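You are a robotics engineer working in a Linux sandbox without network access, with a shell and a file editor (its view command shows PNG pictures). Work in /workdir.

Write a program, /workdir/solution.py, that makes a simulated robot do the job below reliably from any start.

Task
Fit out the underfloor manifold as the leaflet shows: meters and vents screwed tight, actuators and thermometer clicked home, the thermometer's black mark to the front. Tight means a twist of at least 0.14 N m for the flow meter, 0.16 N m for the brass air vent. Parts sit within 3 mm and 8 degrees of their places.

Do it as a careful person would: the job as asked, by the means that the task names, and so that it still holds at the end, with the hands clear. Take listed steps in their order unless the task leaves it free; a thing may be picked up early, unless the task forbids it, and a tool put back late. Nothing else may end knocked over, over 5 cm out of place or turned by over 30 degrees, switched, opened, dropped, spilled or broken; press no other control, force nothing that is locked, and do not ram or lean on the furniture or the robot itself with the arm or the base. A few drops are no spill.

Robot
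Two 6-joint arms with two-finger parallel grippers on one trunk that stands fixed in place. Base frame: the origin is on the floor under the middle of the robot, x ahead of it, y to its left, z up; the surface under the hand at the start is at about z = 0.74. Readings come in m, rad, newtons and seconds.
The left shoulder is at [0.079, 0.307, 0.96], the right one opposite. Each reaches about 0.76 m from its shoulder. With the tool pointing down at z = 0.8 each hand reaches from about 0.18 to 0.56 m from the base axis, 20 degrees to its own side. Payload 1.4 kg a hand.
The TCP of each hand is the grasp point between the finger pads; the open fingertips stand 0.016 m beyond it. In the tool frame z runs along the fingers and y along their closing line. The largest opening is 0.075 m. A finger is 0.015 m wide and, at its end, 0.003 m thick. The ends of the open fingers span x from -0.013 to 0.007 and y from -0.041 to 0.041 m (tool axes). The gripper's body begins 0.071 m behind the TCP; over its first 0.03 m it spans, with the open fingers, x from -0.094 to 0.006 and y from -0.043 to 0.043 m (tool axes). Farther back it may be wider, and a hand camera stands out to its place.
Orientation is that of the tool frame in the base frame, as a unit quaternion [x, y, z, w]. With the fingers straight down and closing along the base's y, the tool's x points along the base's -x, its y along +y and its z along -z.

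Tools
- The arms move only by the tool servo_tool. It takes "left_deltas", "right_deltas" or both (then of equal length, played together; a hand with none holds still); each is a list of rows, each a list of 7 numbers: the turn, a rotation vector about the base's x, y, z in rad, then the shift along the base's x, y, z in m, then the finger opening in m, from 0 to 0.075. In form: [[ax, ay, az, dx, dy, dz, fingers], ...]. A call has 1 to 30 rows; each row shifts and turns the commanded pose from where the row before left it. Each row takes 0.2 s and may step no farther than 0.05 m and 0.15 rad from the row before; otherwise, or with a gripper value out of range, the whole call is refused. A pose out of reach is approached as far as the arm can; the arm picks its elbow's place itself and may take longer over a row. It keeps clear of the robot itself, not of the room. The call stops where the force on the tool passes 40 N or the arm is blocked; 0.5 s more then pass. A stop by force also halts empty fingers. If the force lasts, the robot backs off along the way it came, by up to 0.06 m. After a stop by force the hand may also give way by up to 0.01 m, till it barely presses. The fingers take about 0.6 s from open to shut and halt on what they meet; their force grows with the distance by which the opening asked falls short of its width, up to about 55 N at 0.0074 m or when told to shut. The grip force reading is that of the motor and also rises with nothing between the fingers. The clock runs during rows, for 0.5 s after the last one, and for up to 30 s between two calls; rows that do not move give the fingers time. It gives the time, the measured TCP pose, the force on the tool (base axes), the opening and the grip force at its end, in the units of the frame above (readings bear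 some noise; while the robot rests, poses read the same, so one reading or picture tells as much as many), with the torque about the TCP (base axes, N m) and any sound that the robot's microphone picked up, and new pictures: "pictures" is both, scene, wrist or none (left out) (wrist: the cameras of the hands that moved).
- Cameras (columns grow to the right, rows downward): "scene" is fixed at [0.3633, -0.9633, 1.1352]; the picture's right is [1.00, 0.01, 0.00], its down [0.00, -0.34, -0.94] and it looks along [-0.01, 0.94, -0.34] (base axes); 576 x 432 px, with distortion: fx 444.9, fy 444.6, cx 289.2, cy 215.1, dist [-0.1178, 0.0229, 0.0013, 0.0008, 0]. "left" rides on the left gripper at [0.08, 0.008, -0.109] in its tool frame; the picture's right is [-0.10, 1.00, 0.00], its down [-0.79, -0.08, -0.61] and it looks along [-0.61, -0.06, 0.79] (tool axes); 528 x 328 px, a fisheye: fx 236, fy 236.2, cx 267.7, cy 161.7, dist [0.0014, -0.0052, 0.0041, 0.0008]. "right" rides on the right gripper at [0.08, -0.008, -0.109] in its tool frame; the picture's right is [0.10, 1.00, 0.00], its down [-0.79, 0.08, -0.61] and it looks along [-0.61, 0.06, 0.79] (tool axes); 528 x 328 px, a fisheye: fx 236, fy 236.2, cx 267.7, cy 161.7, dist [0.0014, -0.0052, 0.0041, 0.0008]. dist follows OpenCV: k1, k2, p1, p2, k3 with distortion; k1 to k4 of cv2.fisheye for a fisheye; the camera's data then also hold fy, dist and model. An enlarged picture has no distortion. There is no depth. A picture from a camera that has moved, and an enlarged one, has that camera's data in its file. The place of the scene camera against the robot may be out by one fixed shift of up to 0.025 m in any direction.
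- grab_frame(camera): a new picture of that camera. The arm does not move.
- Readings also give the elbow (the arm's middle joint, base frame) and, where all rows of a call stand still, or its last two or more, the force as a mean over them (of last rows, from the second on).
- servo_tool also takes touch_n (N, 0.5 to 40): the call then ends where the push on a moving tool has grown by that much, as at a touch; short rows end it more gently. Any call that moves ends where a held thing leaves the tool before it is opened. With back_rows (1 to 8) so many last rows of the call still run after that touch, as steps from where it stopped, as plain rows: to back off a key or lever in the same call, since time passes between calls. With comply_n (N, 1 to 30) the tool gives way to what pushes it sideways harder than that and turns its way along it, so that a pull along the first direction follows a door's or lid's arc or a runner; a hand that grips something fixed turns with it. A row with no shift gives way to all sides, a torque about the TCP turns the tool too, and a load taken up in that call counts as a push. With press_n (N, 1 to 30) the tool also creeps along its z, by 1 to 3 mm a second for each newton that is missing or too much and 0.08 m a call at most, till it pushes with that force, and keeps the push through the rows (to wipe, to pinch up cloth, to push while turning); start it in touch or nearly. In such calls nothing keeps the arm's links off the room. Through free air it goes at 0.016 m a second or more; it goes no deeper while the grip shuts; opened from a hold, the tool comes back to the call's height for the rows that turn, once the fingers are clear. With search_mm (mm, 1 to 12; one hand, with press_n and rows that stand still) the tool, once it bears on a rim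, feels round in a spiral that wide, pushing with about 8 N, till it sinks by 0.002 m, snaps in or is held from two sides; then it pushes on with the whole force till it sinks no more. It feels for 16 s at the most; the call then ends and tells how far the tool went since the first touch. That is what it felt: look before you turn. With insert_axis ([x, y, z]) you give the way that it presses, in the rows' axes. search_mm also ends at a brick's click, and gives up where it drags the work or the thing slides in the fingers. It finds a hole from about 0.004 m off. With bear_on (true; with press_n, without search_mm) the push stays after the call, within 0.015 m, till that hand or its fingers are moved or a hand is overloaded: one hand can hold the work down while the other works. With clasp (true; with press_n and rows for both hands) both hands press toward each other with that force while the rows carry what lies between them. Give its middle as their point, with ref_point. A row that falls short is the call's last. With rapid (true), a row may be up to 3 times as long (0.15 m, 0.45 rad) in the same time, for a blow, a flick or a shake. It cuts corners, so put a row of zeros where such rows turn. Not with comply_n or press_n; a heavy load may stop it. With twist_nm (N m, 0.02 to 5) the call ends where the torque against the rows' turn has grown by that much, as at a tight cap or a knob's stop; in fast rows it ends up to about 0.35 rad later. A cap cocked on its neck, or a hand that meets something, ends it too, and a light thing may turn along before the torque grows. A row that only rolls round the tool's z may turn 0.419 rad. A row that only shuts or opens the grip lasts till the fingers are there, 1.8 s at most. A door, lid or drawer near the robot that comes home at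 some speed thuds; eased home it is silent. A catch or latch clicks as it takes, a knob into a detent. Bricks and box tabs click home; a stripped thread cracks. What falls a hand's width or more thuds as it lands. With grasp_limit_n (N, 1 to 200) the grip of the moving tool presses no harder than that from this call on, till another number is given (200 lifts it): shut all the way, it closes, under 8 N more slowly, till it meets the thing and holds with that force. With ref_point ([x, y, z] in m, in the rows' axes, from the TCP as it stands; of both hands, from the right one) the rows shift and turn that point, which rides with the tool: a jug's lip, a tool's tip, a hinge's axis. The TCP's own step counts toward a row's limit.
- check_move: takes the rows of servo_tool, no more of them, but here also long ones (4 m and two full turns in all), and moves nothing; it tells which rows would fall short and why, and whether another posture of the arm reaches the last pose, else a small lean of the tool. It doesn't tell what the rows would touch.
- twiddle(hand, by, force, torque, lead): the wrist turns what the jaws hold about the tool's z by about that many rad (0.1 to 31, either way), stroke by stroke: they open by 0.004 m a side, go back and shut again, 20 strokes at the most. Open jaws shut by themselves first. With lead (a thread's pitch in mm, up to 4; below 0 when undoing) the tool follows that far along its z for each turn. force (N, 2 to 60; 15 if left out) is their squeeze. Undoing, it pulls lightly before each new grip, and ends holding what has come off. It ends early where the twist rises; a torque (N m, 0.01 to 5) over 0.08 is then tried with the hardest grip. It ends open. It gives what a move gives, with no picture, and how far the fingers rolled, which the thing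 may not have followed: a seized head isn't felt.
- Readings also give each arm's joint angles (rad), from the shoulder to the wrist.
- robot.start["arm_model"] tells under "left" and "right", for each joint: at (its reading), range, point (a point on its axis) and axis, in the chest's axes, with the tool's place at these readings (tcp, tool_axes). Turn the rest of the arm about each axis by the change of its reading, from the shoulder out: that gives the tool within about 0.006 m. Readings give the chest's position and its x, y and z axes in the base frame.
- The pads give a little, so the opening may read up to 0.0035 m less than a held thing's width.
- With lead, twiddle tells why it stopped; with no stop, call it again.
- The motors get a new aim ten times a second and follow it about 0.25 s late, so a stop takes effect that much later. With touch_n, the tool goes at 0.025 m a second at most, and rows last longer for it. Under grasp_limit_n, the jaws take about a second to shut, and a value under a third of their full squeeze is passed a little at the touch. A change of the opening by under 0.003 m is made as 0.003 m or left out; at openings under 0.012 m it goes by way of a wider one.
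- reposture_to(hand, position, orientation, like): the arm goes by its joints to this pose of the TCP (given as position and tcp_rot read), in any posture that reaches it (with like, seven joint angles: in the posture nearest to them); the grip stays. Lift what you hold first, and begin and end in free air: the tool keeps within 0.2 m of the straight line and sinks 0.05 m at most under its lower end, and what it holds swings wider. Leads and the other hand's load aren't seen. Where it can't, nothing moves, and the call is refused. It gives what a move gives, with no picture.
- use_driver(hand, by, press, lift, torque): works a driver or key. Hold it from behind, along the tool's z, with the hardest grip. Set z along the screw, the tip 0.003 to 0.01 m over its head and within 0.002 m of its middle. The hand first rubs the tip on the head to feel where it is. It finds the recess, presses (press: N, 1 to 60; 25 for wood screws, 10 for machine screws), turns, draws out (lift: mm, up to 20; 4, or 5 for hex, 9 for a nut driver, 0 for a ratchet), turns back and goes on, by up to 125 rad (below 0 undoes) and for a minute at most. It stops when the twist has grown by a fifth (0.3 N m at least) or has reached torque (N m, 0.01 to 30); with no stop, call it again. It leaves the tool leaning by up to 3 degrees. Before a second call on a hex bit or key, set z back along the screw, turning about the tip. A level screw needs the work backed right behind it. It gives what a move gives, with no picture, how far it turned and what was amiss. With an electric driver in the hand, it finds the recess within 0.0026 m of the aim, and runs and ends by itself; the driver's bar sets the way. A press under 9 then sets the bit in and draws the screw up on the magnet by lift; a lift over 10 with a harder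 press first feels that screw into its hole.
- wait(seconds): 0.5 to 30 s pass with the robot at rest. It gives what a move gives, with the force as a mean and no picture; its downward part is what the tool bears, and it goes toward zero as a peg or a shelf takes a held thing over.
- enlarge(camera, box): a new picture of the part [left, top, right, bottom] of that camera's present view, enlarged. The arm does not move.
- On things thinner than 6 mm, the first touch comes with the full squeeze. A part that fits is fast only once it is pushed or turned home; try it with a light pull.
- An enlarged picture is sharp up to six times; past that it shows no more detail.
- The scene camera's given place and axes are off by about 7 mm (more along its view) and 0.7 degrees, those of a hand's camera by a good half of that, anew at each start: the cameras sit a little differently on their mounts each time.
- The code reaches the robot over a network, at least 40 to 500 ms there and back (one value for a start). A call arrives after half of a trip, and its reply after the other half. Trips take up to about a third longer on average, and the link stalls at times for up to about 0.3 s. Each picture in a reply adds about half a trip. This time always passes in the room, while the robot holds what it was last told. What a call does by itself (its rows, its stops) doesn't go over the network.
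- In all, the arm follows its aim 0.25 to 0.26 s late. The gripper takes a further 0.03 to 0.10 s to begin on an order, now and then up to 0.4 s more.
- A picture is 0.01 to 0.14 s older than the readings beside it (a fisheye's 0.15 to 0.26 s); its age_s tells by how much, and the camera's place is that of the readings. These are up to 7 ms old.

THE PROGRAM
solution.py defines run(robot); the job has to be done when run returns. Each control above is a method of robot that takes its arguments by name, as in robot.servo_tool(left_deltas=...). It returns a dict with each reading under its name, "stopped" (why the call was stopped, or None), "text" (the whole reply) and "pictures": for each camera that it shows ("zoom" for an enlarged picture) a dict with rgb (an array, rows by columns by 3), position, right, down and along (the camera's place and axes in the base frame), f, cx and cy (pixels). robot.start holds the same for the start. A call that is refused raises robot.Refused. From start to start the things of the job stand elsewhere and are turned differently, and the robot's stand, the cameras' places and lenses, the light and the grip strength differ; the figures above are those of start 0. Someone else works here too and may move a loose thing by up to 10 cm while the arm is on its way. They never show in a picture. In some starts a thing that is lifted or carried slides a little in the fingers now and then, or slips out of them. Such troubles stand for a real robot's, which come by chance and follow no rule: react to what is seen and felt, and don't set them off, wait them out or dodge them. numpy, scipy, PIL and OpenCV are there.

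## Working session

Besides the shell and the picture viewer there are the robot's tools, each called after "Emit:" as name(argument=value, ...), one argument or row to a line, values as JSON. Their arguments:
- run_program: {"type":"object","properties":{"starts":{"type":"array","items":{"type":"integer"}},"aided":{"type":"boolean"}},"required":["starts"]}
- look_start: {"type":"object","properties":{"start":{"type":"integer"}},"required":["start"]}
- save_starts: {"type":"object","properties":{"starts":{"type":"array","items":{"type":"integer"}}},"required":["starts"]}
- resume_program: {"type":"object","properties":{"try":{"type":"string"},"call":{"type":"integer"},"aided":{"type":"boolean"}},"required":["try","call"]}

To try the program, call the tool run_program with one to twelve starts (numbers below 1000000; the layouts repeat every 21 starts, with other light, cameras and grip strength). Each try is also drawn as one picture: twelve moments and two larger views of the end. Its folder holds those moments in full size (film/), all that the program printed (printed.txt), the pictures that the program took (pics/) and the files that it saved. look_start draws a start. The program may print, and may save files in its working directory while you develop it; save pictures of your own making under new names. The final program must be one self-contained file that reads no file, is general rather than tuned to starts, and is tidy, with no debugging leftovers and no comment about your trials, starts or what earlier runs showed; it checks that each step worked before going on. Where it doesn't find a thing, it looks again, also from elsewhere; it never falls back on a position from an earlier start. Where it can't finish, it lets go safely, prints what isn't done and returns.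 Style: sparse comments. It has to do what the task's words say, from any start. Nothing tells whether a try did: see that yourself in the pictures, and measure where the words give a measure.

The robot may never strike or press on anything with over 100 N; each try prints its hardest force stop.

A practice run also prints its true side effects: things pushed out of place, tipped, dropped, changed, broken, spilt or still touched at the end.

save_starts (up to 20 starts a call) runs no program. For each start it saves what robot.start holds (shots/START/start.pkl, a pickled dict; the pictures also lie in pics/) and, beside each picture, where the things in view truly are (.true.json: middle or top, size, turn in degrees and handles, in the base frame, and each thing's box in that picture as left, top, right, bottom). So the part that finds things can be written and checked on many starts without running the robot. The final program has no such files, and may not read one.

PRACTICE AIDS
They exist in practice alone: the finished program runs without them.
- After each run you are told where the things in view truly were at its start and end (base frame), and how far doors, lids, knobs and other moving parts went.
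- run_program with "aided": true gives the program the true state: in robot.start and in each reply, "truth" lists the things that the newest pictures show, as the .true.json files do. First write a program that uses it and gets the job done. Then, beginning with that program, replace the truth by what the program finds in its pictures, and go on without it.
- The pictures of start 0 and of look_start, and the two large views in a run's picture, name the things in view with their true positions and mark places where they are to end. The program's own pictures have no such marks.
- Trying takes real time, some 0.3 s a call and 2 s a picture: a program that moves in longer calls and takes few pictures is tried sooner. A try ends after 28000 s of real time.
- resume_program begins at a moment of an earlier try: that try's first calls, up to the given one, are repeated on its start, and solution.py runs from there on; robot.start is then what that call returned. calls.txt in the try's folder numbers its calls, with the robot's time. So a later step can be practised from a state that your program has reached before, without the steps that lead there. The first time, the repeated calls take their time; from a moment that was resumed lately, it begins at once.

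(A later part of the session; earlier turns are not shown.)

```bash
cd /workdir && cat src/40_calibration.py src/45_bench.py src/50_arm.py
```

```text
# ---------------------------------------------------------------- self-calibration

class Calibration:
    """Kalman filter over the errors of both arms and their cameras, and the manifold's place on the table."""

    OFFSET, SAG, BASE, MOUNT, PLAY, DRIFT = (slice(*s) for s in ((0, 6), (6, 9), (9, 15), (15, 21), (21, 27), (27, 30)))
    SIGMA = np.r_[[0.02] + [0.035] * 5, 0.001, 0.002, 0.003, 0.003, 0.005, 0.001, [1.5 * MM] * 3, [0.005] * 3, [3.5 * MM] * 3,
                  0.0015, 0.002, 0.003, 0.003, 0.002, 0.002, [0.5 * MM] * 3]
    START = {"left": 0, "right": 30}

    def __init__(self):
        self.state = np.zeros(63)
        self.covariance = np.diag(np.r_[self.SIGMA, self.SIGMA, 0.05, 0.05, 0.2] ** 2)
        for hand in self.START:
            self.of(hand)[self.SAG] = 0.001, 0.003, 0.004

    def of(self, hand):
        return self.state[self.START[hand]:][:30]

    @property
    def manifold(self):
        x, y, yaw = self.state[60:]
        return pose((x, y, TABLE), about(Z, yaw))

    def move_manifold(self, where, shift, turn):
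        self.state[60:] = where[0, 3], where[1, 3], heading(where[:3, 0])
        self.covariance[60:, 60:] += np.diag([shift, shift, turn]) ** 2

    def forget_play(self, hand, change):
        keep = np.ones(63)
        keep[self.START[hand]:][21:30] = np.exp(-np.r_[np.abs(change) / 0.2, [norm(change) / 0.6] * 3])
        fresh = np.r_[self.SIGMA, self.SIGMA, 0, 0, 0] ** 2 * (1 - keep ** 2)
        self.covariance = self.covariance * np.outer(keep, keep) + np.diag(fresh)

    @staticmethod
    def gravity(q):
        """The torque of the arm's own weight on its three pitch joints."""
        upper, fore, wrist = np.moveaxis(np.cumsum(q[..., 1:4], -1), -1, 0)
        third = np.sin(wrist) * (1.09 + 0.55 * np.cos(q[..., 4]))
        second = third + 4.95 * np.sin(fore - ELBOW_BEND)
        return np.stack([second + 8.4 * np.sin(upper), second, third], -1)

    def joint_errors(self, arm, q):
        s = self.of(arm.name)
        errors = s[self.OFFSET] + s[self.PLAY] + arm.lash + 0 * q
        errors[..., 1:4] += s[self.SAG] * self.gravity(q)
        return errors

    def base_error(self, arm):
        s = self.of(arm.name)
        return shifted(swung(np.eye(4), s[self.BASE][:3], arm.base), s[self.BASE][3:] + s[self.DRIFT])

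    def error(self, arm):
        """Takes the tool's pose as it is read to its true pose."""
        true = self.base_error(arm) @ forward(arm.base, arm.q + self.joint_errors(arm, arm.q))[0]
        return true @ inv(forward(arm.base, arm.q)[0])

    def joints(self, arm, targets):
        """The joint readings at which the tool is truly at the targets, and the metres left to the arm's limits."""
        true, spare = inverse(arm.base, inv(self.base_error(arm)) @ targets)
        q = true - self.joint_errors(arm, true - self.joint_errors(arm, true))
        return q, np.minimum(spare, 0.1 * np.minimum(q - JOINT_LOW, JOINT_HIGH - q).min(-1))

    def mount(self, arm):
        return nudged(arm.mount, self.of(arm.name)[self.MOUNT])

    def sensitivity(self, arm, point):
        """The twist, at a point, by which all that the hand's camera sees appears off, for each unknown."""
        _, points, axes = forward(arm.base, arm.q)

        def turns(axes, centres):
            return np.c_[axes, np.cross(axes, point - centres)]

        def shifts(axes):
            return np.c_[0 * axes, axes]

        joints, own = turns(axes, points), arm.tool[:3, :3].T
        A = np.zeros((6, 63))
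        A[:, self.START[arm.name]:][:, :30] = -np.vstack([
            joints, joints[1:4] * self.gravity(arm.q)[:, None], turns(np.eye(3), arm.base), shifts(np.eye(3)),
            turns(own, arm.camera[:3, 3]), shifts(own), joints, shifts(np.eye(3))]).T
        return A

    def manifold_sensitivity(self, arm):
        A = self.sensitivity(arm, self.manifold[:3, 3])
        A[[3, 4, 2], [60, 61, 62]] = 1
        return A

    def finger_sensitivity(self, arm):
        used = np.zeros(63)
        used[self.START[arm.name]:][self.MOUNT] = 1
        return self.sensitivity(arm, arm.tool[:3, 3]) * used

    def finger_doubt(self, arm):
        return norm(self.spread(self.finger_sensitivity(arm))[3:]).mean()

    def spread(self, A, freedom=RIGID, factor=1):
        values, vectors = np.linalg.eigh(factor ** 2 * A @ self.covariance @ A.T + freedom @ freedom.T)
        return vectors * np.sqrt(np.maximum(values, 0))

    def learn(self, arm, result, expected, sensitivity, freedom=RIGID):
        """Takes in a fit of something whose pose should be expected(), but for its freedom. Returns the mended fit."""
        in_camera, before, P = inv(arm.camera) @ result.pose, self.state.copy(), self.covariance
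        for _ in range(4):
            A = sensitivity(arm)
            off = twist_between(expected(), arm.camera @ in_camera) + A @ (self.state - before)
            gain = P @ A.T @ np.linalg.inv(np.eye(6) + result.information @ (A @ P @ A.T + freedom @ freedom.T))
            self.state = before + gain @ (result.information @ off + result.pull)
            arm.locate()
        P = P - gain @ result.information @ A @ P
        self.covariance = (P + P.T) / 2
        return arm.camera @ in_camera


# ---------------------------------------------------------------- what stands on the table

class Bench:
    CELL = 0.005
    CELLS = np.stack(np.meshgrid(np.arange(0.1, 0.9, CELL), span(0.72, CELL), TABLE, indexing="ij"), -1)[:, :, 0]

    def __init__(self):
        self.manifold, self.rack, self.parts = None, None, []
        self.may_lie = {ACTUATOR, METER, VENT, THERMOMETER}
        self.stand = Body(STAND, np.eye(4))
        self.bare = np.zeros(self.CELLS.shape[:2], bool)
        self.depths = np.zeros(self.bare.shape)

    @property
    def bodies(self):
        return [body for body in (self.manifold, self.rack, self.stand, *self.parts) if body]

    def of(self, shape):
        return [part for part in self.parts if part.shape is shape]

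    @property
    def loose(self):
        return [part for part in self.parts if not part.holder]

    def assembly(self, holder):
        """The holder as one body with the parts that sit fast in it, and all other bodies."""
        load = [p for p in self.parts if p.holder is holder and p.shape not in (COLLAR, RING)]
        shape = holder.shape.laden([(p.shape, p.offset[:3, 3]) for p in load])
        return Body(shape, holder.pose), [body for body in self.bodies if body is not holder and body not in load]

    def move(self, holder, where):
        holder.pose = where
        for part in self.parts:
            if part.holder is holder:
                part.pose = where @ part.offset

    def floor(self, points):
        """The points moved up or down onto the table, the manifold's plate or the rack."""
        points = points * (1, 1, 0) + TABLE * Z
        for body, height in ((self.manifold, 18 * MM), (self.rack, 20 * MM)):
            if body:
                points[body.covers(points), 2] += height
        return points

    def lay(self, part, eye):
        """The pose of a part seen from eye, put to rest along the line of sight."""
        axis, shape = part.pose[:3, 2], part.shape
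        tilt = np.arccos(np.clip(axis[2], -1, 1))
        rest = shape.resting(0 if tilt < 15 * DEG else tilt, heading(axis))
        turned = swung(part.pose, np.cross(axis, rest[:3, 2]), part.middle)
        height = self.floor(part.middle[None])[0, 2] + carry(rest, shape.middle)[2]
        sight = part.middle - eye
        return shifted(turned, sight * (height - part.middle[2]) / sight[2])

    def chart(self, picture):
        """Notes where the picture shows table top. The rest is off the table or taken by unknown things."""
        def depth(mask):
            return cv2.distanceTransform(mask.astype(np.uint8), cv2.DIST_L2, 5) * self.CELL

        cells = self.CELLS
        wood = (picture.at(picture.tint("wood"), picture.project(cells)) > 0) & (norm(cells - picture.eye) < 0.65)
        self.bare |= depth(depth(wood) < 0.012) < 0.012
        for body in filter(None, (self.manifold, self.rack)):
            self.bare |= body.covers(cells)
        top = depth(depth(~self.bare) < 0.045) > 0.045
        self.depths = depth(top) - depth(~top)

    def inland(self, points):
        """How far the points lie within the known table top."""
        index = np.clip(np.rint((points - self.CELLS[0, 0])[..., :2] / self.CELL), 0, np.array(self.bare.shape) - 1).astype(int)
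        return self.depths[index[..., 0], index[..., 1]]

    def trespass(self, poses, cloud):
        """How deep the cloud would be in the unknown things at the back, taken as slopes like the leaflet's."""
        points = carry(poses, cloud[::5])
        heights = TABLE + np.minimum(0.02 - 2 * self.inland(points), 0.3)
        return np.where(points[..., 0] > 0.52, heights - points[..., 2], 0).max(1).clip(0) / 2

    def elbow_room(self, points, ignore=()):
        """The level distance of points on the table from the nearest thing."""
        others = [body for body in self.bodies if body not in ignore]
        return np.min([body.distance(points + 0.012 * Z, 1) for body in others], 0)

    def clearance(self, poses, cloud, ignore=(), within=0.02):
        """The least distance of the cloud from all things at each of the poses; that from the table counts threefold."""
        if len(poses) > 150:
            return np.concatenate([self.clearance(half, cloud, ignore, within) for half in np.array_split(poses, 2)])
        points = carry(poses, cloud)
        least = np.minimum(within, 3 * (points[..., 2].min(1) - TABLE))
        index, which = np.nonzero(points[..., 2] < TABLE + 0.17 + within)
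        x, y, z = lower = points[index, which].T.copy()
        first, last = lower.min(1, initial=9), lower.max(1, initial=-9)
        for body in self.bodies:
            low, high = body.bounds(within)
            if body not in ignore and (low < last).all() and (high > first).all():
                near = (z < high[2]) & (x > low[0]) & (x < high[0]) & (y > low[1]) & (y < high[1])
                if near.any():
                    np.minimum.at(least, index[near], body.distance(np.c_[x[near], y[near], z[near]], within))
        return least


# ---------------------------------------------------------------- one arm

class Trouble(Exception):
    """A step did not go as planned."""


class Arm:
    """Moves and looks in true coordinates, as far as the calibration knows them."""

    LASH = np.array([0.001, 0, 0, 0, 0.0024, 0.0022])
    WIDE, GAP_SCALE = 0.075, 1.043

    def __init__(self, robot, name, calibration):
        self.robot, self.name, self.calibration = robot, name, calibration
        self.side = 1 if name == "left" else -1
        self.base = np.array([0.06, 0.3 * self.side, 0.96])
        self.lash, self.q, self.opening = np.zeros(6), None, self.WIDE
        self.held, self.grip, self.clicks = None, None, 0
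        self.read(robot.start)
        self.aim = self.reading
        self.lens = robot.start["pictures"][name]
        self.mount = inv(self.reading) @ camera_pose(self.lens)
        self.cast = colour_cast(self.lens, self.reading, self.gap)

    def call(self, name, **arguments):
        try:
            reply = getattr(self.robot, name)(**arguments)
        except self.robot.Refused as refusal:
            raise Trouble(f"the robot refused: {refusal}")
        self.clicks += bool(re.search("heard:.*(snap|click)", reply["text"]))
        return reply

    def read(self, reply):
        angles = reply[self.name + "_joint angles"]
        q = np.array([-self.side * angles[0], angles[1], angles[3], angles[4],
                      self.side * (angles[5] - np.pi / 2), -self.side * angles[6]])
        if self.q is not None:
            change = np.where(np.abs(q - self.q) > 0.0015, q - self.q, 0)
            self.lash = np.clip(self.lash - change, -self.LASH, self.LASH)
            self.calibration.forget_play(self.name, change)
        self.q, self.reply = q, reply
        self.reading = pose(reply[self.name + "_position"], forward(self.base, q)[0][:3, :3])
        self.gap = reply[self.name + "_finger_gap"] * self.GAP_SCALE
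        mean = self.name + "_mean force"
        self.force = np.array(reply[mean if mean in reply["text"] else self.name + "_contact_force"])
        self.torque = np.array(reply[self.name + "_torque"])
        self.locate()

    def locate(self):
        self.tool = self.calibration.error(self) @ self.reading
        if self.held:
            self.held.pose = self.tool @ self.grip

    @property
    def camera(self):
        return self.tool @ self.calibration.mount(self)

    def as_read(self, targets):
        return forward(self.base, self.calibration.joints(self, targets)[0])[0]

    def room(self, targets):
        return self.calibration.joints(self, targets)[1]

    def aloft(self, T, height, spare=4 * MM):
        """The nearest pose in reach that is over T at this height or more, leaning out and drawn in as needed."""
        out = unit((T[:3, 3] - self.base) * (1, 1, 0))
        lean, pull = grid(np.linspace(0, 1.1, 20) ** 2, np.linspace(0, 0.55, 16) ** 2).T
        poses = pose([*T[:2, 3], max(height, T[2, 3])] - np.outer(pull, out), about(np.cross(out, Z), lean) @ T[:3, :3])
        return poses[np.argmin(lean + 8 * pull + 10 * (self.room(poses) < spare))]

    def sweep(self, corners):
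        """Poses along the way through the corners that is straight for the joints, slower toward its ends."""
        q = inverse(self.base, np.array(corners))[0]
        poses = forward(self.base, np.vstack([np.linspace(a, b, 60) for a, b in zip(q, q[1:])]))[0]
        turns = norm(unrot(poses[1:, :3, :3] @ poses[:-1, :3, :3].swapaxes(1, 2)))
        rows = np.cumsum(np.maximum(norm(np.diff(poses[:, :3, 3], axis=0)) / 0.036, turns / 0.13))
        count = int(rows[-1]) + 2
        speeds = np.minimum(1, 0.5 * np.minimum(np.arange(1, count + 1), np.arange(count, 0, -1)))
        return poses[1:][np.searchsorted(rows, np.cumsum(speeds) / speeds.sum() * rows[-1] - 1e-9)]

    def send(self, rows, **options):
        for first in range(0, len(rows), 30):
            chunk = [[*map(float, row), float(self.opening)] for row in rows[first:first + 30]]
            self.read(self.call("servo_tool", **{self.name + "_deltas": chunk}, **options))
            for row in chunk:
                self.aim = nudged(self.aim, np.array(row[:6]))
            halted = self.reply["stopped"] or "out of reach" in self.reply["text"]
            if halted:
                self.aim = self.reading
            if self.held and self.gap < 5 * MM:
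                raise Trouble(f"the {self.held.shape.name} slipped out of the fingers")
            if halted:
                return False
        return True

    def follow(self, targets, rest=0, **options):
        rows, aim = [], self.aim
        for target in self.as_read(np.array(targets)):
            for step in line(aim, target, 0.048, 0.148):
                rows.append(twist_between(aim, step))
                aim = step
        return self.send(rows + [np.zeros(6)] * rest, **options)

    @property
    def goal(self):
        return self.calibration.error(self) @ self.aim

    def move(self, target, step=0.02, **options):
        return self.follow(line(self.goal, target, step), **options)

    def feel(self, target, step, lead=6 * MM, way=-Z, until=lambda: False):
        """Goes along `way` to the target in even steps, steering by where the tool or the foot of its load really is.

        It gives up where the command has run ahead of the tool by `lead`, and returns the distance that is left.
        """
        point = self.grip[:3, 3] if self.held else PINCH
        for _ in range(50):
            off, turn = carry(target, point) - carry(self.tool, point), twist_between(self.tool, target)[:3]
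            left = off @ way
            if left < 0.15 * step or (self.aim - self.reading)[:3, 3] @ way > lead or until():
                break
            turn *= 0.6 * max(0, 1 - 0.7 * DEG / (norm(turn) + 1e-9))
            shift = 0.6 * (off - left * way) + way * min(left + 0.1 * step, step) - np.cross(turn, self.tool[:3, :3] @ point)
            if not self.send([np.r_[turn, shift] / 2] * 2):
                break
        return (carry(target, point) - carry(self.tool, point)) @ way

    def set_gap(self, opening, **options):
        self.opening = float(np.clip(opening, 0, self.WIDE))
        self.send([np.zeros(6)] * 2, **options)

    def grasp(self, width, force):
        opening = self.opening
        self.set_gap(0, grasp_limit_n=force)
        if abs(self.gap - width) > 3.5 * MM:
            self.set_gap(opening)
            raise Trouble("the fingers did not close on the part as expected")

    def hold(self, part):
        """Notes the part as held, squared up between the fingers."""
        grip = inv(self.tool) @ part.pose
        endwise = abs(grip[1, 2]) > 0.7
        grip = swung(grip, np.cross(grip[:3, 2], unit(grip[:3, 2] * (Y if endwise else 1 - Y))), PINCH)
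        if not endwise and part.shape is not THERMOMETER:
            grip[:3, 0], grip[:3, 1] = np.cross(Y, grip[:3, 2]), Y
        self.held, self.grip, part.holder = part, shifted(grip, -Y * carry(grip, part.shape.middle)), self
        self.locate()

    def release(self, play=8 * MM):
        if self.held:
            self.held.holder, self.held = None, None
        self.set_gap((self.gap + play) / self.GAP_SCALE)

    def relax(self):
        """Takes the command back to where the tool is, so that it no longer presses."""
        self.send([twist_between(self.aim, self.reading) / 3] * 3)

    def rise(self, height):
        """Lifts the tool to this height, leaning no more than its reach requires."""
        start = self.goal
        if start[2, 3] < height:
            self.follow([self.aloft(start, z, 2 * MM) for z in np.linspace(start[2, 3], height, int((height - start[2, 3]) / 0.012) + 2)[1:]])

    @property
    def cloud(self):
        hand = hand_cloud(max(self.gap, self.opening * self.GAP_SCALE))
        return np.r_[hand, carry(self.grip, self.held.shape.edges[::3, :3])] if self.held else hand

    @property
    def berth(self):
        turned = about(Z, self.side * 60 * DEG)
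        return pose(self.base + turned @ (0.3, 0, 0.07), turned @ attitude(0, 15 * DEG))

    def lookouts(self):
        swing, out, up, lean, turn = grid(np.arange(-70, 50, 19) * DEG * self.side, np.arange(0.22, 0.6, 0.08), (0.03, 0.13),
                                          np.arange(0, 50, 15) * DEG, span(50, 50) * DEG).T
        poses = pose(self.base + np.c_[out * np.cos(swing), out * np.sin(swing), up], attitude(swing + turn, lean))
        return poses[(self.room(poses) > 0.012) & (poses[:, 0, 3] > 0.24)]

    def picture(self, take, masked=True):
        """Pictures are older than their readings, so one taken while the arm still creeps is taken again."""
        for _ in range(3):
            data, before = take(), self.reading
            self.reading = camera_pose(data) @ inv(self.mount)
            creep = twist_between(before, self.reading)
            if norm(creep[3:]) < 0.25 * MM and norm(creep[:3]) < 0.1 * DEG:
                break
        self.calibration.forget_play(self.name, np.full(6, 0.02))
        self.locate()
        picture = Picture(data, self.camera, self.cast)
        if masked:
            picture.mask_hand(self.tool, self.gap, 0.6 * MM + 2 * self.calibration.finger_doubt(self))
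        return picture

    def restate(self, picture):
        picture.camera, picture.jaws = self.camera, (inv(self.tool), picture.jaws[1])

    def look(self):
        return self.picture(lambda: self.call("grab_frame", camera=self.name)["pictures"][self.name])

    def zoom(self, point, radius, masked=True):
        """An enlarged picture of a ball round the point."""
        whole = Picture(self.lens, self.camera)
        half = np.clip(whole.f[0] * radius / norm(point - whole.eye), 36, 120)
        pixel = np.clip(whole.project(point), half, whole.size - half)
        box = [int(v) for v in (*(pixel - half), *(pixel + half))]
        return self.picture(lambda: self.call("enlarge", camera=self.name, box=box)["pictures"]["zoom"], masked)
```

```bash
cd /workdir && cat src/60_worker.py src/65_planner.py
```

```text
# ---------------------------------------------------------------- getting about and keeping track of things

class Worker:
    def __init__(self, robot):
        self.calibration, self.bench = Calibration(), Bench()
        self.arms = [Arm(robot, name, self.calibration) for name in ("right", "left")]
        self.active, self.disoriented = None, False

    def travel(self, arm, target):
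        """Goes to the target over everything in the way; the other arm first makes room."""
        if arm is not self.active:
            self.park(self.arms[arm is self.arms[0]])
            self.active = arm
        self.cross(arm, target)

    def park(self, arm):
        if norm(arm.tool[:3, 3] - arm.berth[:3, 3]) > 0.04:
            self.cross(arm, arm.berth)

    def cross(self, arm, target):
        start, ways = arm.goal, []
        for height in TABLE + np.array([0, 0.11, 0.15, 0.19, 0.22, 0.25, 0.28]):
            path = arm.sweep([start, arm.aloft(start, height), arm.aloft(target, height), target])
            clear = self.bench.clearance(np.r_[[start], path], arm.cloud, [arm.held], 0.03)
            between = np.minimum(norm(path[:, :3, 3] - start[:3, 3]), norm(path[:, :3, 3] - target[:3, 3]))
            lack = (np.minimum(0.025, min(clear[0], clear[-1]) - MM + 0.15 * between) - clear[1:]).max()
            ways.append((lack, path))
            if lack <= 0:
                break
        if not arm.follow(min(ways, key=lambda way: way[0])[1], rest=2):
            raise Trouble(f"the {arm.name} arm was held up on its way")
        arm.aim = nudged(arm.aim, 0.3 * twist_between(arm.aim, arm.reading))

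    def see_fingers(self, arm):
        picture, sensitivity = arm.zoom(arm.tool[:3, 3], 0.055, masked=False), self.calibration.finger_sensitivity
        result = search(Body(fingertip_shape(arm.gap), arm.tool), [picture], [], self.calibration.spread(sensitivity(arm), factor=1.3))
        if result.score > 0.55:
            self.calibration.learn(arm, result, lambda: arm.tool, sensitivity)

    def track(self, arm, picture):
        """Corrects the arm's calibration and the manifold's place by a picture of the manifold."""
        calibration, (whole, others) = self.calibration, self.bench.assembly(self.bench.manifold)
        result = search(whole, [picture], others, calibration.spread(calibration.manifold_sensitivity(arm), factor=1.5))
        if result.score < 0.5 or result.count < 80:
            return False
        calibration.learn(arm, result, lambda: calibration.manifold, calibration.manifold_sensitivity)
        self.bench.move(self.bench.manifold, calibration.manifold)
        arm.restate(picture)
        return True

    def orient(self, arm):
        self.disoriented = not self.track(arm, arm.look())
        if self.disoriented:
            raise Trouble("the manifold is not where it was")

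    def observe(self, arm, body, picture, shift=6, least=0.42):
        """Corrects the place of a body that rests on something, and with it the arm's calibration."""
        calibration, others = self.calibration, [b for b in self.bench.bodies if b is not body and b.holder is not body]
        round_ = body.upright and body.shape in NEEDED and body.shape is not THERMOMETER
        freedom = leeway([0.3 if body.upright else 1.5] * 2 + [0 if round_ else 5], (shift, shift, 0.8))

        def sensitivity(arm):
            return calibration.sensitivity(arm, body.pose[:3, 3])

        result = search(body, [picture], others, calibration.spread(sensitivity(arm), freedom, 1.5))
        colour = tint_scores(Body(body.shape, result.pose), picture, others, result.pose, 1)
        if result.score < least or result.count < 25 or colour < 0.5:
            return False
        self.bench.move(body, calibration.learn(arm, result, lambda: body.pose, sensitivity, freedom))
        arm.restate(picture)
        return True

    def views(self, arm, points, count):
        """Pictures from one place after another, each showing the most of the points that were seen least."""
        poses, sample = arm.lookouts(), Picture(arm.lens, arm.mount)
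        poses = poses[self.bench.trespass(poses, arm.cloud) == 0]
        sample.mask_hand(np.eye(4), arm.WIDE, 5 * MM)
        local = carry(inv(poses), points)
        pixels = sample.project(local)
        shown = (sample.at(sample.blind, pixels) == 0) * np.interp(pixels[..., 1], (10, 30, 130, 200), (0, 1, 1, 0.2))
        shown /= 1 + (norm(local - sample.eye) / 0.45) ** 5
        if self.bench.manifold:
            block = Body(BARS, self.bench.manifold.pose)
            shown *= [~block.hides(points, eye, 0) | block.covers(points) for eye in carry(poses, sample.eye)]
        wanted, joints = np.ones(len(points)), inverse(arm.base, poses)[0]
        for _ in range(count):
            best = np.argmax(shown @ wanted / (1 + 0.1 * norm(joints - arm.q)))
            if not arm.held:
                arm.opening = arm.WIDE
            self.travel(arm, poses[best])
            if not arm.held and self.calibration.finger_doubt(arm) > MM:
                self.see_fingers(arm)
            yield arm.look()
            wanted *= 1 - 0.9 * shown[best] / (shown[best].max() + 1e-9)
            shown[norm(joints - joints[best]) < 0.6] = 0

    def nearest_arm(self, point):
        return min(self.arms, key=lambda arm: norm(arm.base - point))

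    def find_manifold(self, arm):
        centre = self.bench.manifold.middle if self.bench.manifold else np.array([0.5, 0.03, 0.8])
        sightings = 0
        for picture in self.views(arm, centre + grid(span(0.12, 0.03), span(0.21, 0.03), [0]), 8):
            if not (self.bench.manifold and self.track(arm, picture)):
                result = hunt(MANIFOLD, picture, [], expanses(MANIFOLD, picture))
                if result.score < 0.45 or result.colour < 0.7:
                    continue
                self.calibration.move_manifold(result.pose, 0.02, 0.05)
                self.bench.manifold = self.bench.manifold or Body(MANIFOLD, result.pose)
                self.bench.move(self.bench.manifold, self.calibration.manifold)
                sightings = 0
                if not self.track(arm, picture):
                    continue
            sightings += 1
            if sightings == 2:
                self.disoriented = False
                return self.take_stock(arm, picture)
        raise Trouble("the manifold is not to be seen")

    def see_rack(self, arm, picture):
        bench = self.bench
        load = [(p.shape, p.offset[:3, 3]) for p in bench.parts if p.holder is bench.rack] if bench.rack else RACK_HOLES
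        rack = bench.rack or Body(RACK, None)
        rack.shape, before = RACK.laden(load), rack.pose
        seen = bench.rack and self.observe(arm, rack, picture)
        if not seen:
            result = hunt(rack.shape, picture, [bench.manifold], expanses(RACK, picture))
            rack.pose = pose((*result.pose[:2, 3], TABLE), about(Z, heading(result.pose[:3, 0])))
            seen = result.score > 0.42 and result.colour > 0.65 and self.observe(arm, rack, picture)
        rack.shape, rack.pose = RACK, rack.pose if seen else before
        if seen and not bench.rack:
            bench.rack = rack
            for shape, offset in load:
                bench.parts.append(Body(shape, rack.pose @ pose(offset)))
                bench.parts[-1].attach(rack)
        return seen

    def take_stock(self, arm, picture, within=1.0):
        """Forgets parts that are no longer where they were, and looks closely at anything that may be a part."""
        bench, present = self.bench, []
        bench.chart(picture)
        for part in bench.loose:
            others = [body for body in bench.bodies if body is not part]
            if norm(part.middle - picture.eye) < 0.33 and picture.sees(part.middle + circle(0.02, 8), others).all():
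                around = shifted(part.pose, grid(span(0.024, 0.004), span(0.024, 0.004), [0]))
                if tint_scores(part, picture, others, around, 1).max() < 0.5:
                    bench.parts.remove(part)
                elif norm(part.middle - arm.tool[:3, 3]) > 0.16 or self.observe(arm, part, picture):
                    present.append(part)
        spots = bench.floor(bench.CELLS[(bench.depths > -0.02) & (norm(bench.CELLS - arm.tool[:3, 3]) < within)])
        for shape in NEEDED if bench.rack else (COLLAR, ACTUATOR, RING):
            inland = spots if shape is COLLAR else spots[bench.inland(spots) > 0.015]
            for spot in suspects(shape, picture, bench.bodies, inland)[:6]:
                wanted = self.missing([shape]) or any(p.shape is shape and p not in present
                                                      and norm(p.middle - spot) < 0.13 for p in bench.loose)
                if wanted and picture.sees(spot[None] + Z * shape.radius, bench.bodies)[0]:
                    self.identify(arm, shape, spot, present)

    def identify(self, arm, shape, spot, present):
        bench, picture = self.bench, arm.zoom(spot + Z * shape.radius, 0.06)
        rivals = sorted((p for p in bench.loose if p.shape is shape and p not in present), key=lambda p: norm(p.middle - spot))
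        others = [body for body in bench.bodies if body not in rivals]
        spots = spot + grid(span(0.03, 0.003), span(0.03, 0.003), [0])
        result = hunt(shape, picture, others, spots, shape.tilts if shape in bench.may_lie else [0])
        part = Body(shape, result.pose)
        if result.score < 0.42 or result.colour < 0.7 or min(b.distance(part.middle[None], 1)[0] for b in others) < 4 * MM:
            return
        if rivals and (len(bench.of(shape)) >= NEEDED[shape] or norm(rivals[0].middle - part.middle) < 0.04):
            bench.parts.remove(rivals[0])
        part.pose = bench.lay(part, picture.eye)
        bench.parts.append(part)
        present.append(part)

    def missing(self, shapes=NEEDED):
        return [shape for shape in shapes if sum(part.mishaps < 3 for part in self.bench.of(shape)) < NEEDED[shape]]

    def scan(self, arm, points, count, shapes=NEEDED):
        for picture in self.views(arm, points, count):
            self.track(arm, picture)
            if not self.bench.rack:
                self.see_rack(arm, picture)
            self.take_stock(arm, picture)
            if not self.missing(shapes):
                return

    @staticmethod
    def half(arm):
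        return grid(np.arange(0.22, 0.78, 0.04), np.arange(-0.1, 0.6, 0.04) * arm.side, [TABLE + 0.01])

    def survey(self, count, shapes=NEEDED):
        for arm in self.arms:
            if self.missing(shapes):
                self.scan(arm, self.half(arm), count, shapes)


# ---------------------------------------------------------------- choosing grips and routes

SPINS = pose(R=about(Z, np.arange(24) * 15 * DEG))
PLAY = 14 * MM
TURN_STEP = 8 * DEG


def pinching(point, R):
    return pose(point - R @ PINCH, R)


def grips(part):
    """Pairs of the width between the fingers and the tool's poses in the part's frame."""
    shape, R = part.shape, attitude(0, np.arange(-135, 136, 7.5) * DEG)
    holds = np.vstack([pinching(Z * height, R) for height in shape.holds])
    found = [(2 * shape.radius, np.vstack(SPINS[:, None] @ holds) if part.keyed else holds)]
    if shape is ACTUATOR:
        R = about(X, np.array([-90, 90]) * DEG)
        found.append((shape.height, pinching(shape.middle + R @ Z * 4 * MM, R)))
    return found


def likenesses(shape, poses):
    """The poses in which a round part looks the same as in the given ones."""
    turns = SPINS
    if shape in (COLLAR, RING) and poses[0, 2, 2] < 0.5:
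        turns = np.r_[SPINS, swung(SPINS, np.pi * X, shape.middle)]
    return (poses[:, None] @ turns).reshape(-1, 4, 4)


@dataclass(eq=False)
class Place:
    """The poses in which a part may be left somewhere, and how far it has to move straight up to come free."""
    poses: np.ndarray
    lift: float = 10 * MM
    risk: np.ndarray = 0.0
    departure: "Place" = None
    remaining: float = 0.0


class Planner:
    REGRIP = 4

    def __init__(self, bench, arms):
        self.bench, self.arms = bench, arms

    def awkwardness(self, arm, tools, gap, lift=0, part=None, focus=None):
        """A cost for each tool pose, infinite where it is out of reach or too near to something."""
        flat, costs, cloud = tools.reshape(-1, 4, 4), np.full(tools.shape[:-2], np.inf), hand_cloud(gap)
        index = np.flatnonzero((flat[:, 2, 2] < -0.2) & (np.abs(flat[:, 2, 1]) < 0.45))
        if len(index):
            joints, room = arm.calibration.joints(arm, flat[index])
            room = np.minimum(room, arm.room(shifted(flat[index], Z * lift)))
            index, joints, room = (values[room > 2 * MM] for values in (index, joints, room))
        if not len(index):
            return costs
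        poses = flat[index]
        clear = np.minimum(*(self.bench.clearance(shifted(poses, Z * up), cloud, [part], 0.015) for up in (0, 0.025)))
        cost = (np.interp(room / MM, (2, 6, 15), (5, 1, 0)) + np.interp(clear / MM, (1.5, 4, 8, 15), (6, 1.5, 0.5, 0))
                + 100 * self.bench.trespass(poses, cloud) + 8 * poses[:, 2, 1] ** 2 + 0.15 * norm(joints[:, 4:]) ** 2
                + (poses[:, 2, 0] + 0.25) ** 2)
        if focus is not None:
            eyes = carry(poses, arm.mount[:3, 3]) + Z * lift
            cost += 1.5 * np.any([body.hides(eyes, focus, 0) for body in self.bench.bodies if body is not part], 0)
        costs.flat[index] = np.where(clear > 1.5 * MM, cost, np.inf)
        return costs

    def options(self, arm, part, place):
        """For each grip on the part at this place: the least cost, the tool's pose that has it, and the width."""
        found, focus = [], place.poses[0, :3, 3] + Z * place.lift
        for width, holds in grips(part):
            tools = place.poses[:, None] @ holds
            costs = self.awkwardness(arm, tools, width + PLAY, place.lift, part, focus) + np.c_[place.risk]
            found.append((costs.min(0), tools[costs.argmin(0), np.arange(len(holds))], np.full(len(holds), width)))
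        return [np.concatenate(column) for column in zip(*found)]

    def costs(self, part, place):
        return np.array([self.options(arm, part, place)[0] for arm in self.arms])

    def source(self, part):
        poses = part.pose[None]
        return Place(poses if part.keyed else likenesses(part.shape, poses), (25 if part.holder else 10) * MM)

    def spots(self, part, shunned=()):
        """A few free spots on the table, handy for one arm or for both."""
        bench, found = self.bench, []
        cells = bench.CELLS[::3, ::3].reshape(-1, 3)
        cells = cells[bench.inland(cells) > 0.04]
        room = np.min([bench.elbow_room(cells, [part])] + [body.distance(cells + 0.012 * Z, 1) for body in shunned], 0)
        ease = np.minimum(room, 0.09) + 0.5 * np.minimum(bench.inland(cells), 0.1) - 0.03 * norm(cells - part.middle)
        strains = [np.abs(norm((cells - arm.base)[:, :2]) - 0.33).clip(0.03) for arm in self.arms]
        for strain in 2 * strains + [np.maximum(*strains)]:
            merit = np.where(room > 0.04, ease - 0.3 * strain, -np.inf)
            if np.isfinite(merit).any():
                found.append(cells[np.argmax(merit)])
                room[norm(cells - found[-1]) < 0.06] = 0
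        return found

    def stands(self, part, spots):
        """Places to stand the part up. One that lay may be let go a little tilted, and then rocks upright."""
        poses = SPINS
        if not part.upright:
            tilted = SPINS @ part.shape.resting(20 * DEG, 0)
            poses = np.r_[SPINS, tilted, tilted @ SPINS[12]]
        risk = 0 if part.shape in (COLLAR, RING, ACTUATOR) else 15
        return [Place(shifted(poses, spot), risk=risk + 25 * (1 - poses[:, 2, 2]), departure=Place(shifted(SPINS, spot))) for spot in spots]

    def stopovers(self, part):
        shape, spots = part.shape, self.spots(part)
        stops = self.stands(part, spots)
        if not part.upright:
            for spot, yaw in itertools.product(sorted(spots, key=lambda s: norm(s - part.middle))[:2], np.arange(0, 360, 45) * DEG):
                stops.append(Place(likenesses(shape, shifted(shape.resting(shape.tilts[1], yaw), spot)[None])))
        return stops

    def route(self, part, goals):
        """The arm to pick the part up, the further cost for each grip, and the places where it may go next."""
        start, places = self.costs(part, self.source(part)), list(goals)
        onward = np.min([self.costs(part, goal) for goal in goals] + [np.inf + start], 0)
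        if (start + onward).min() > start.min() + onward.min() + self.REGRIP + 1 or np.isinf(onward.min()):
            stops = self.stopovers(part)
            arrive = [self.costs(part, stop) for stop in stops]
            depart = [self.costs(part, stop.departure) if stop.departure else costs for stop, costs in zip(stops, arrive)]
            for stop, arriving, departing in 3 * list(zip(stops, arrive, depart)):
                stop.remaining = self.REGRIP + (departing + onward).min()
                onward = np.minimum(onward, arriving + stop.remaining)
            places += stops
        if np.isinf(start + onward).all():
            raise Trouble(f"there is no way to get at the {part.shape.name}")
        which = (start + onward).min(1).argmin()
        return self.arms[which], onward[which], places

    def destination(self, arm, places):
        """The best of the places for the part as it is held, and the tool's pose there."""
        choices = []
        for place in places:
            tools = place.poses @ inv(arm.grip)
            costs = place.risk + place.remaining + self.awkwardness(
                arm, tools, arm.gap + 0.6 * PLAY, place.lift, arm.held, place.poses[0, :3, 3] + Z * place.lift)
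            choices.append((costs.min(), place, tools[costs.argmin()]))
        cost, place, tool = min(choices, key=lambda choice: choice[0], default=(np.inf, None, None))
        if np.isinf(cost):
            raise Trouble(f"the {arm.held.shape.name} sits awkwardly in the fingers")
        return place, tool

    def stroke(self, part):
        """The arm and the tool's poses for the longest clockwise turn of an upright part."""
        point, best = carry(part.pose, Z * part.shape.holds[0]), (3, None, None)
        for arm, lean in itertools.product(self.arms, np.arange(0, 50, 5) * DEG):
            tools = pinching(point, attitude(heading(point - arm.base) - span(120 * DEG, TURN_STEP), lean))
            clear = self.bench.clearance(tools, hand_cloud(2 * part.shape.radius + PLAY), [part, self.bench.manifold])
            free = (arm.room(tools) > 7 * MM) & (arm.room(shifted(tools, 0.04 * Z)) > 4 * MM) & (clear > 6 * MM)
            free &= self.bench.clearance(tools, PALM_CLOUD, [part]) > 6 * MM
            free &= self.bench.trespass(tools, arm.cloud) < 5 * MM
            bounds = np.flatnonzero(np.diff(np.r_[False, free, False]))
            for first, last in bounds.reshape(-1, 2):
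                if last - first - 5 * lean > best[0]:
                    best = last - first - 5 * lean, arm, tools[first:last]
        if not best[1]:
            raise Trouble(f"there is no room to turn the {part.shape.name}")
        return best[1:]

    def handle(self, point, gap, shift=np.zeros(3), part=None):
        """The arm and the tool's pose for taking hold at a point and shifting it, best along the fingers."""
        tools = pinching(point, attitude(*grid(np.arange(0, 360, 15) * DEG, np.arange(0, 55, 5) * DEG).T))
        costs = np.array([self.awkwardness(arm, tools, gap, 0.03, part)
                          + np.interp(arm.room(shifted(tools, shift)), (0, 0.02), (20, 0)) for arm in self.arms])
        which, best = np.unravel_index(np.argmin(costs - 3 * np.abs(tools[:, :3, 2] @ unit(shift))), costs.shape)
        return self.arms[which], tools[best]
```

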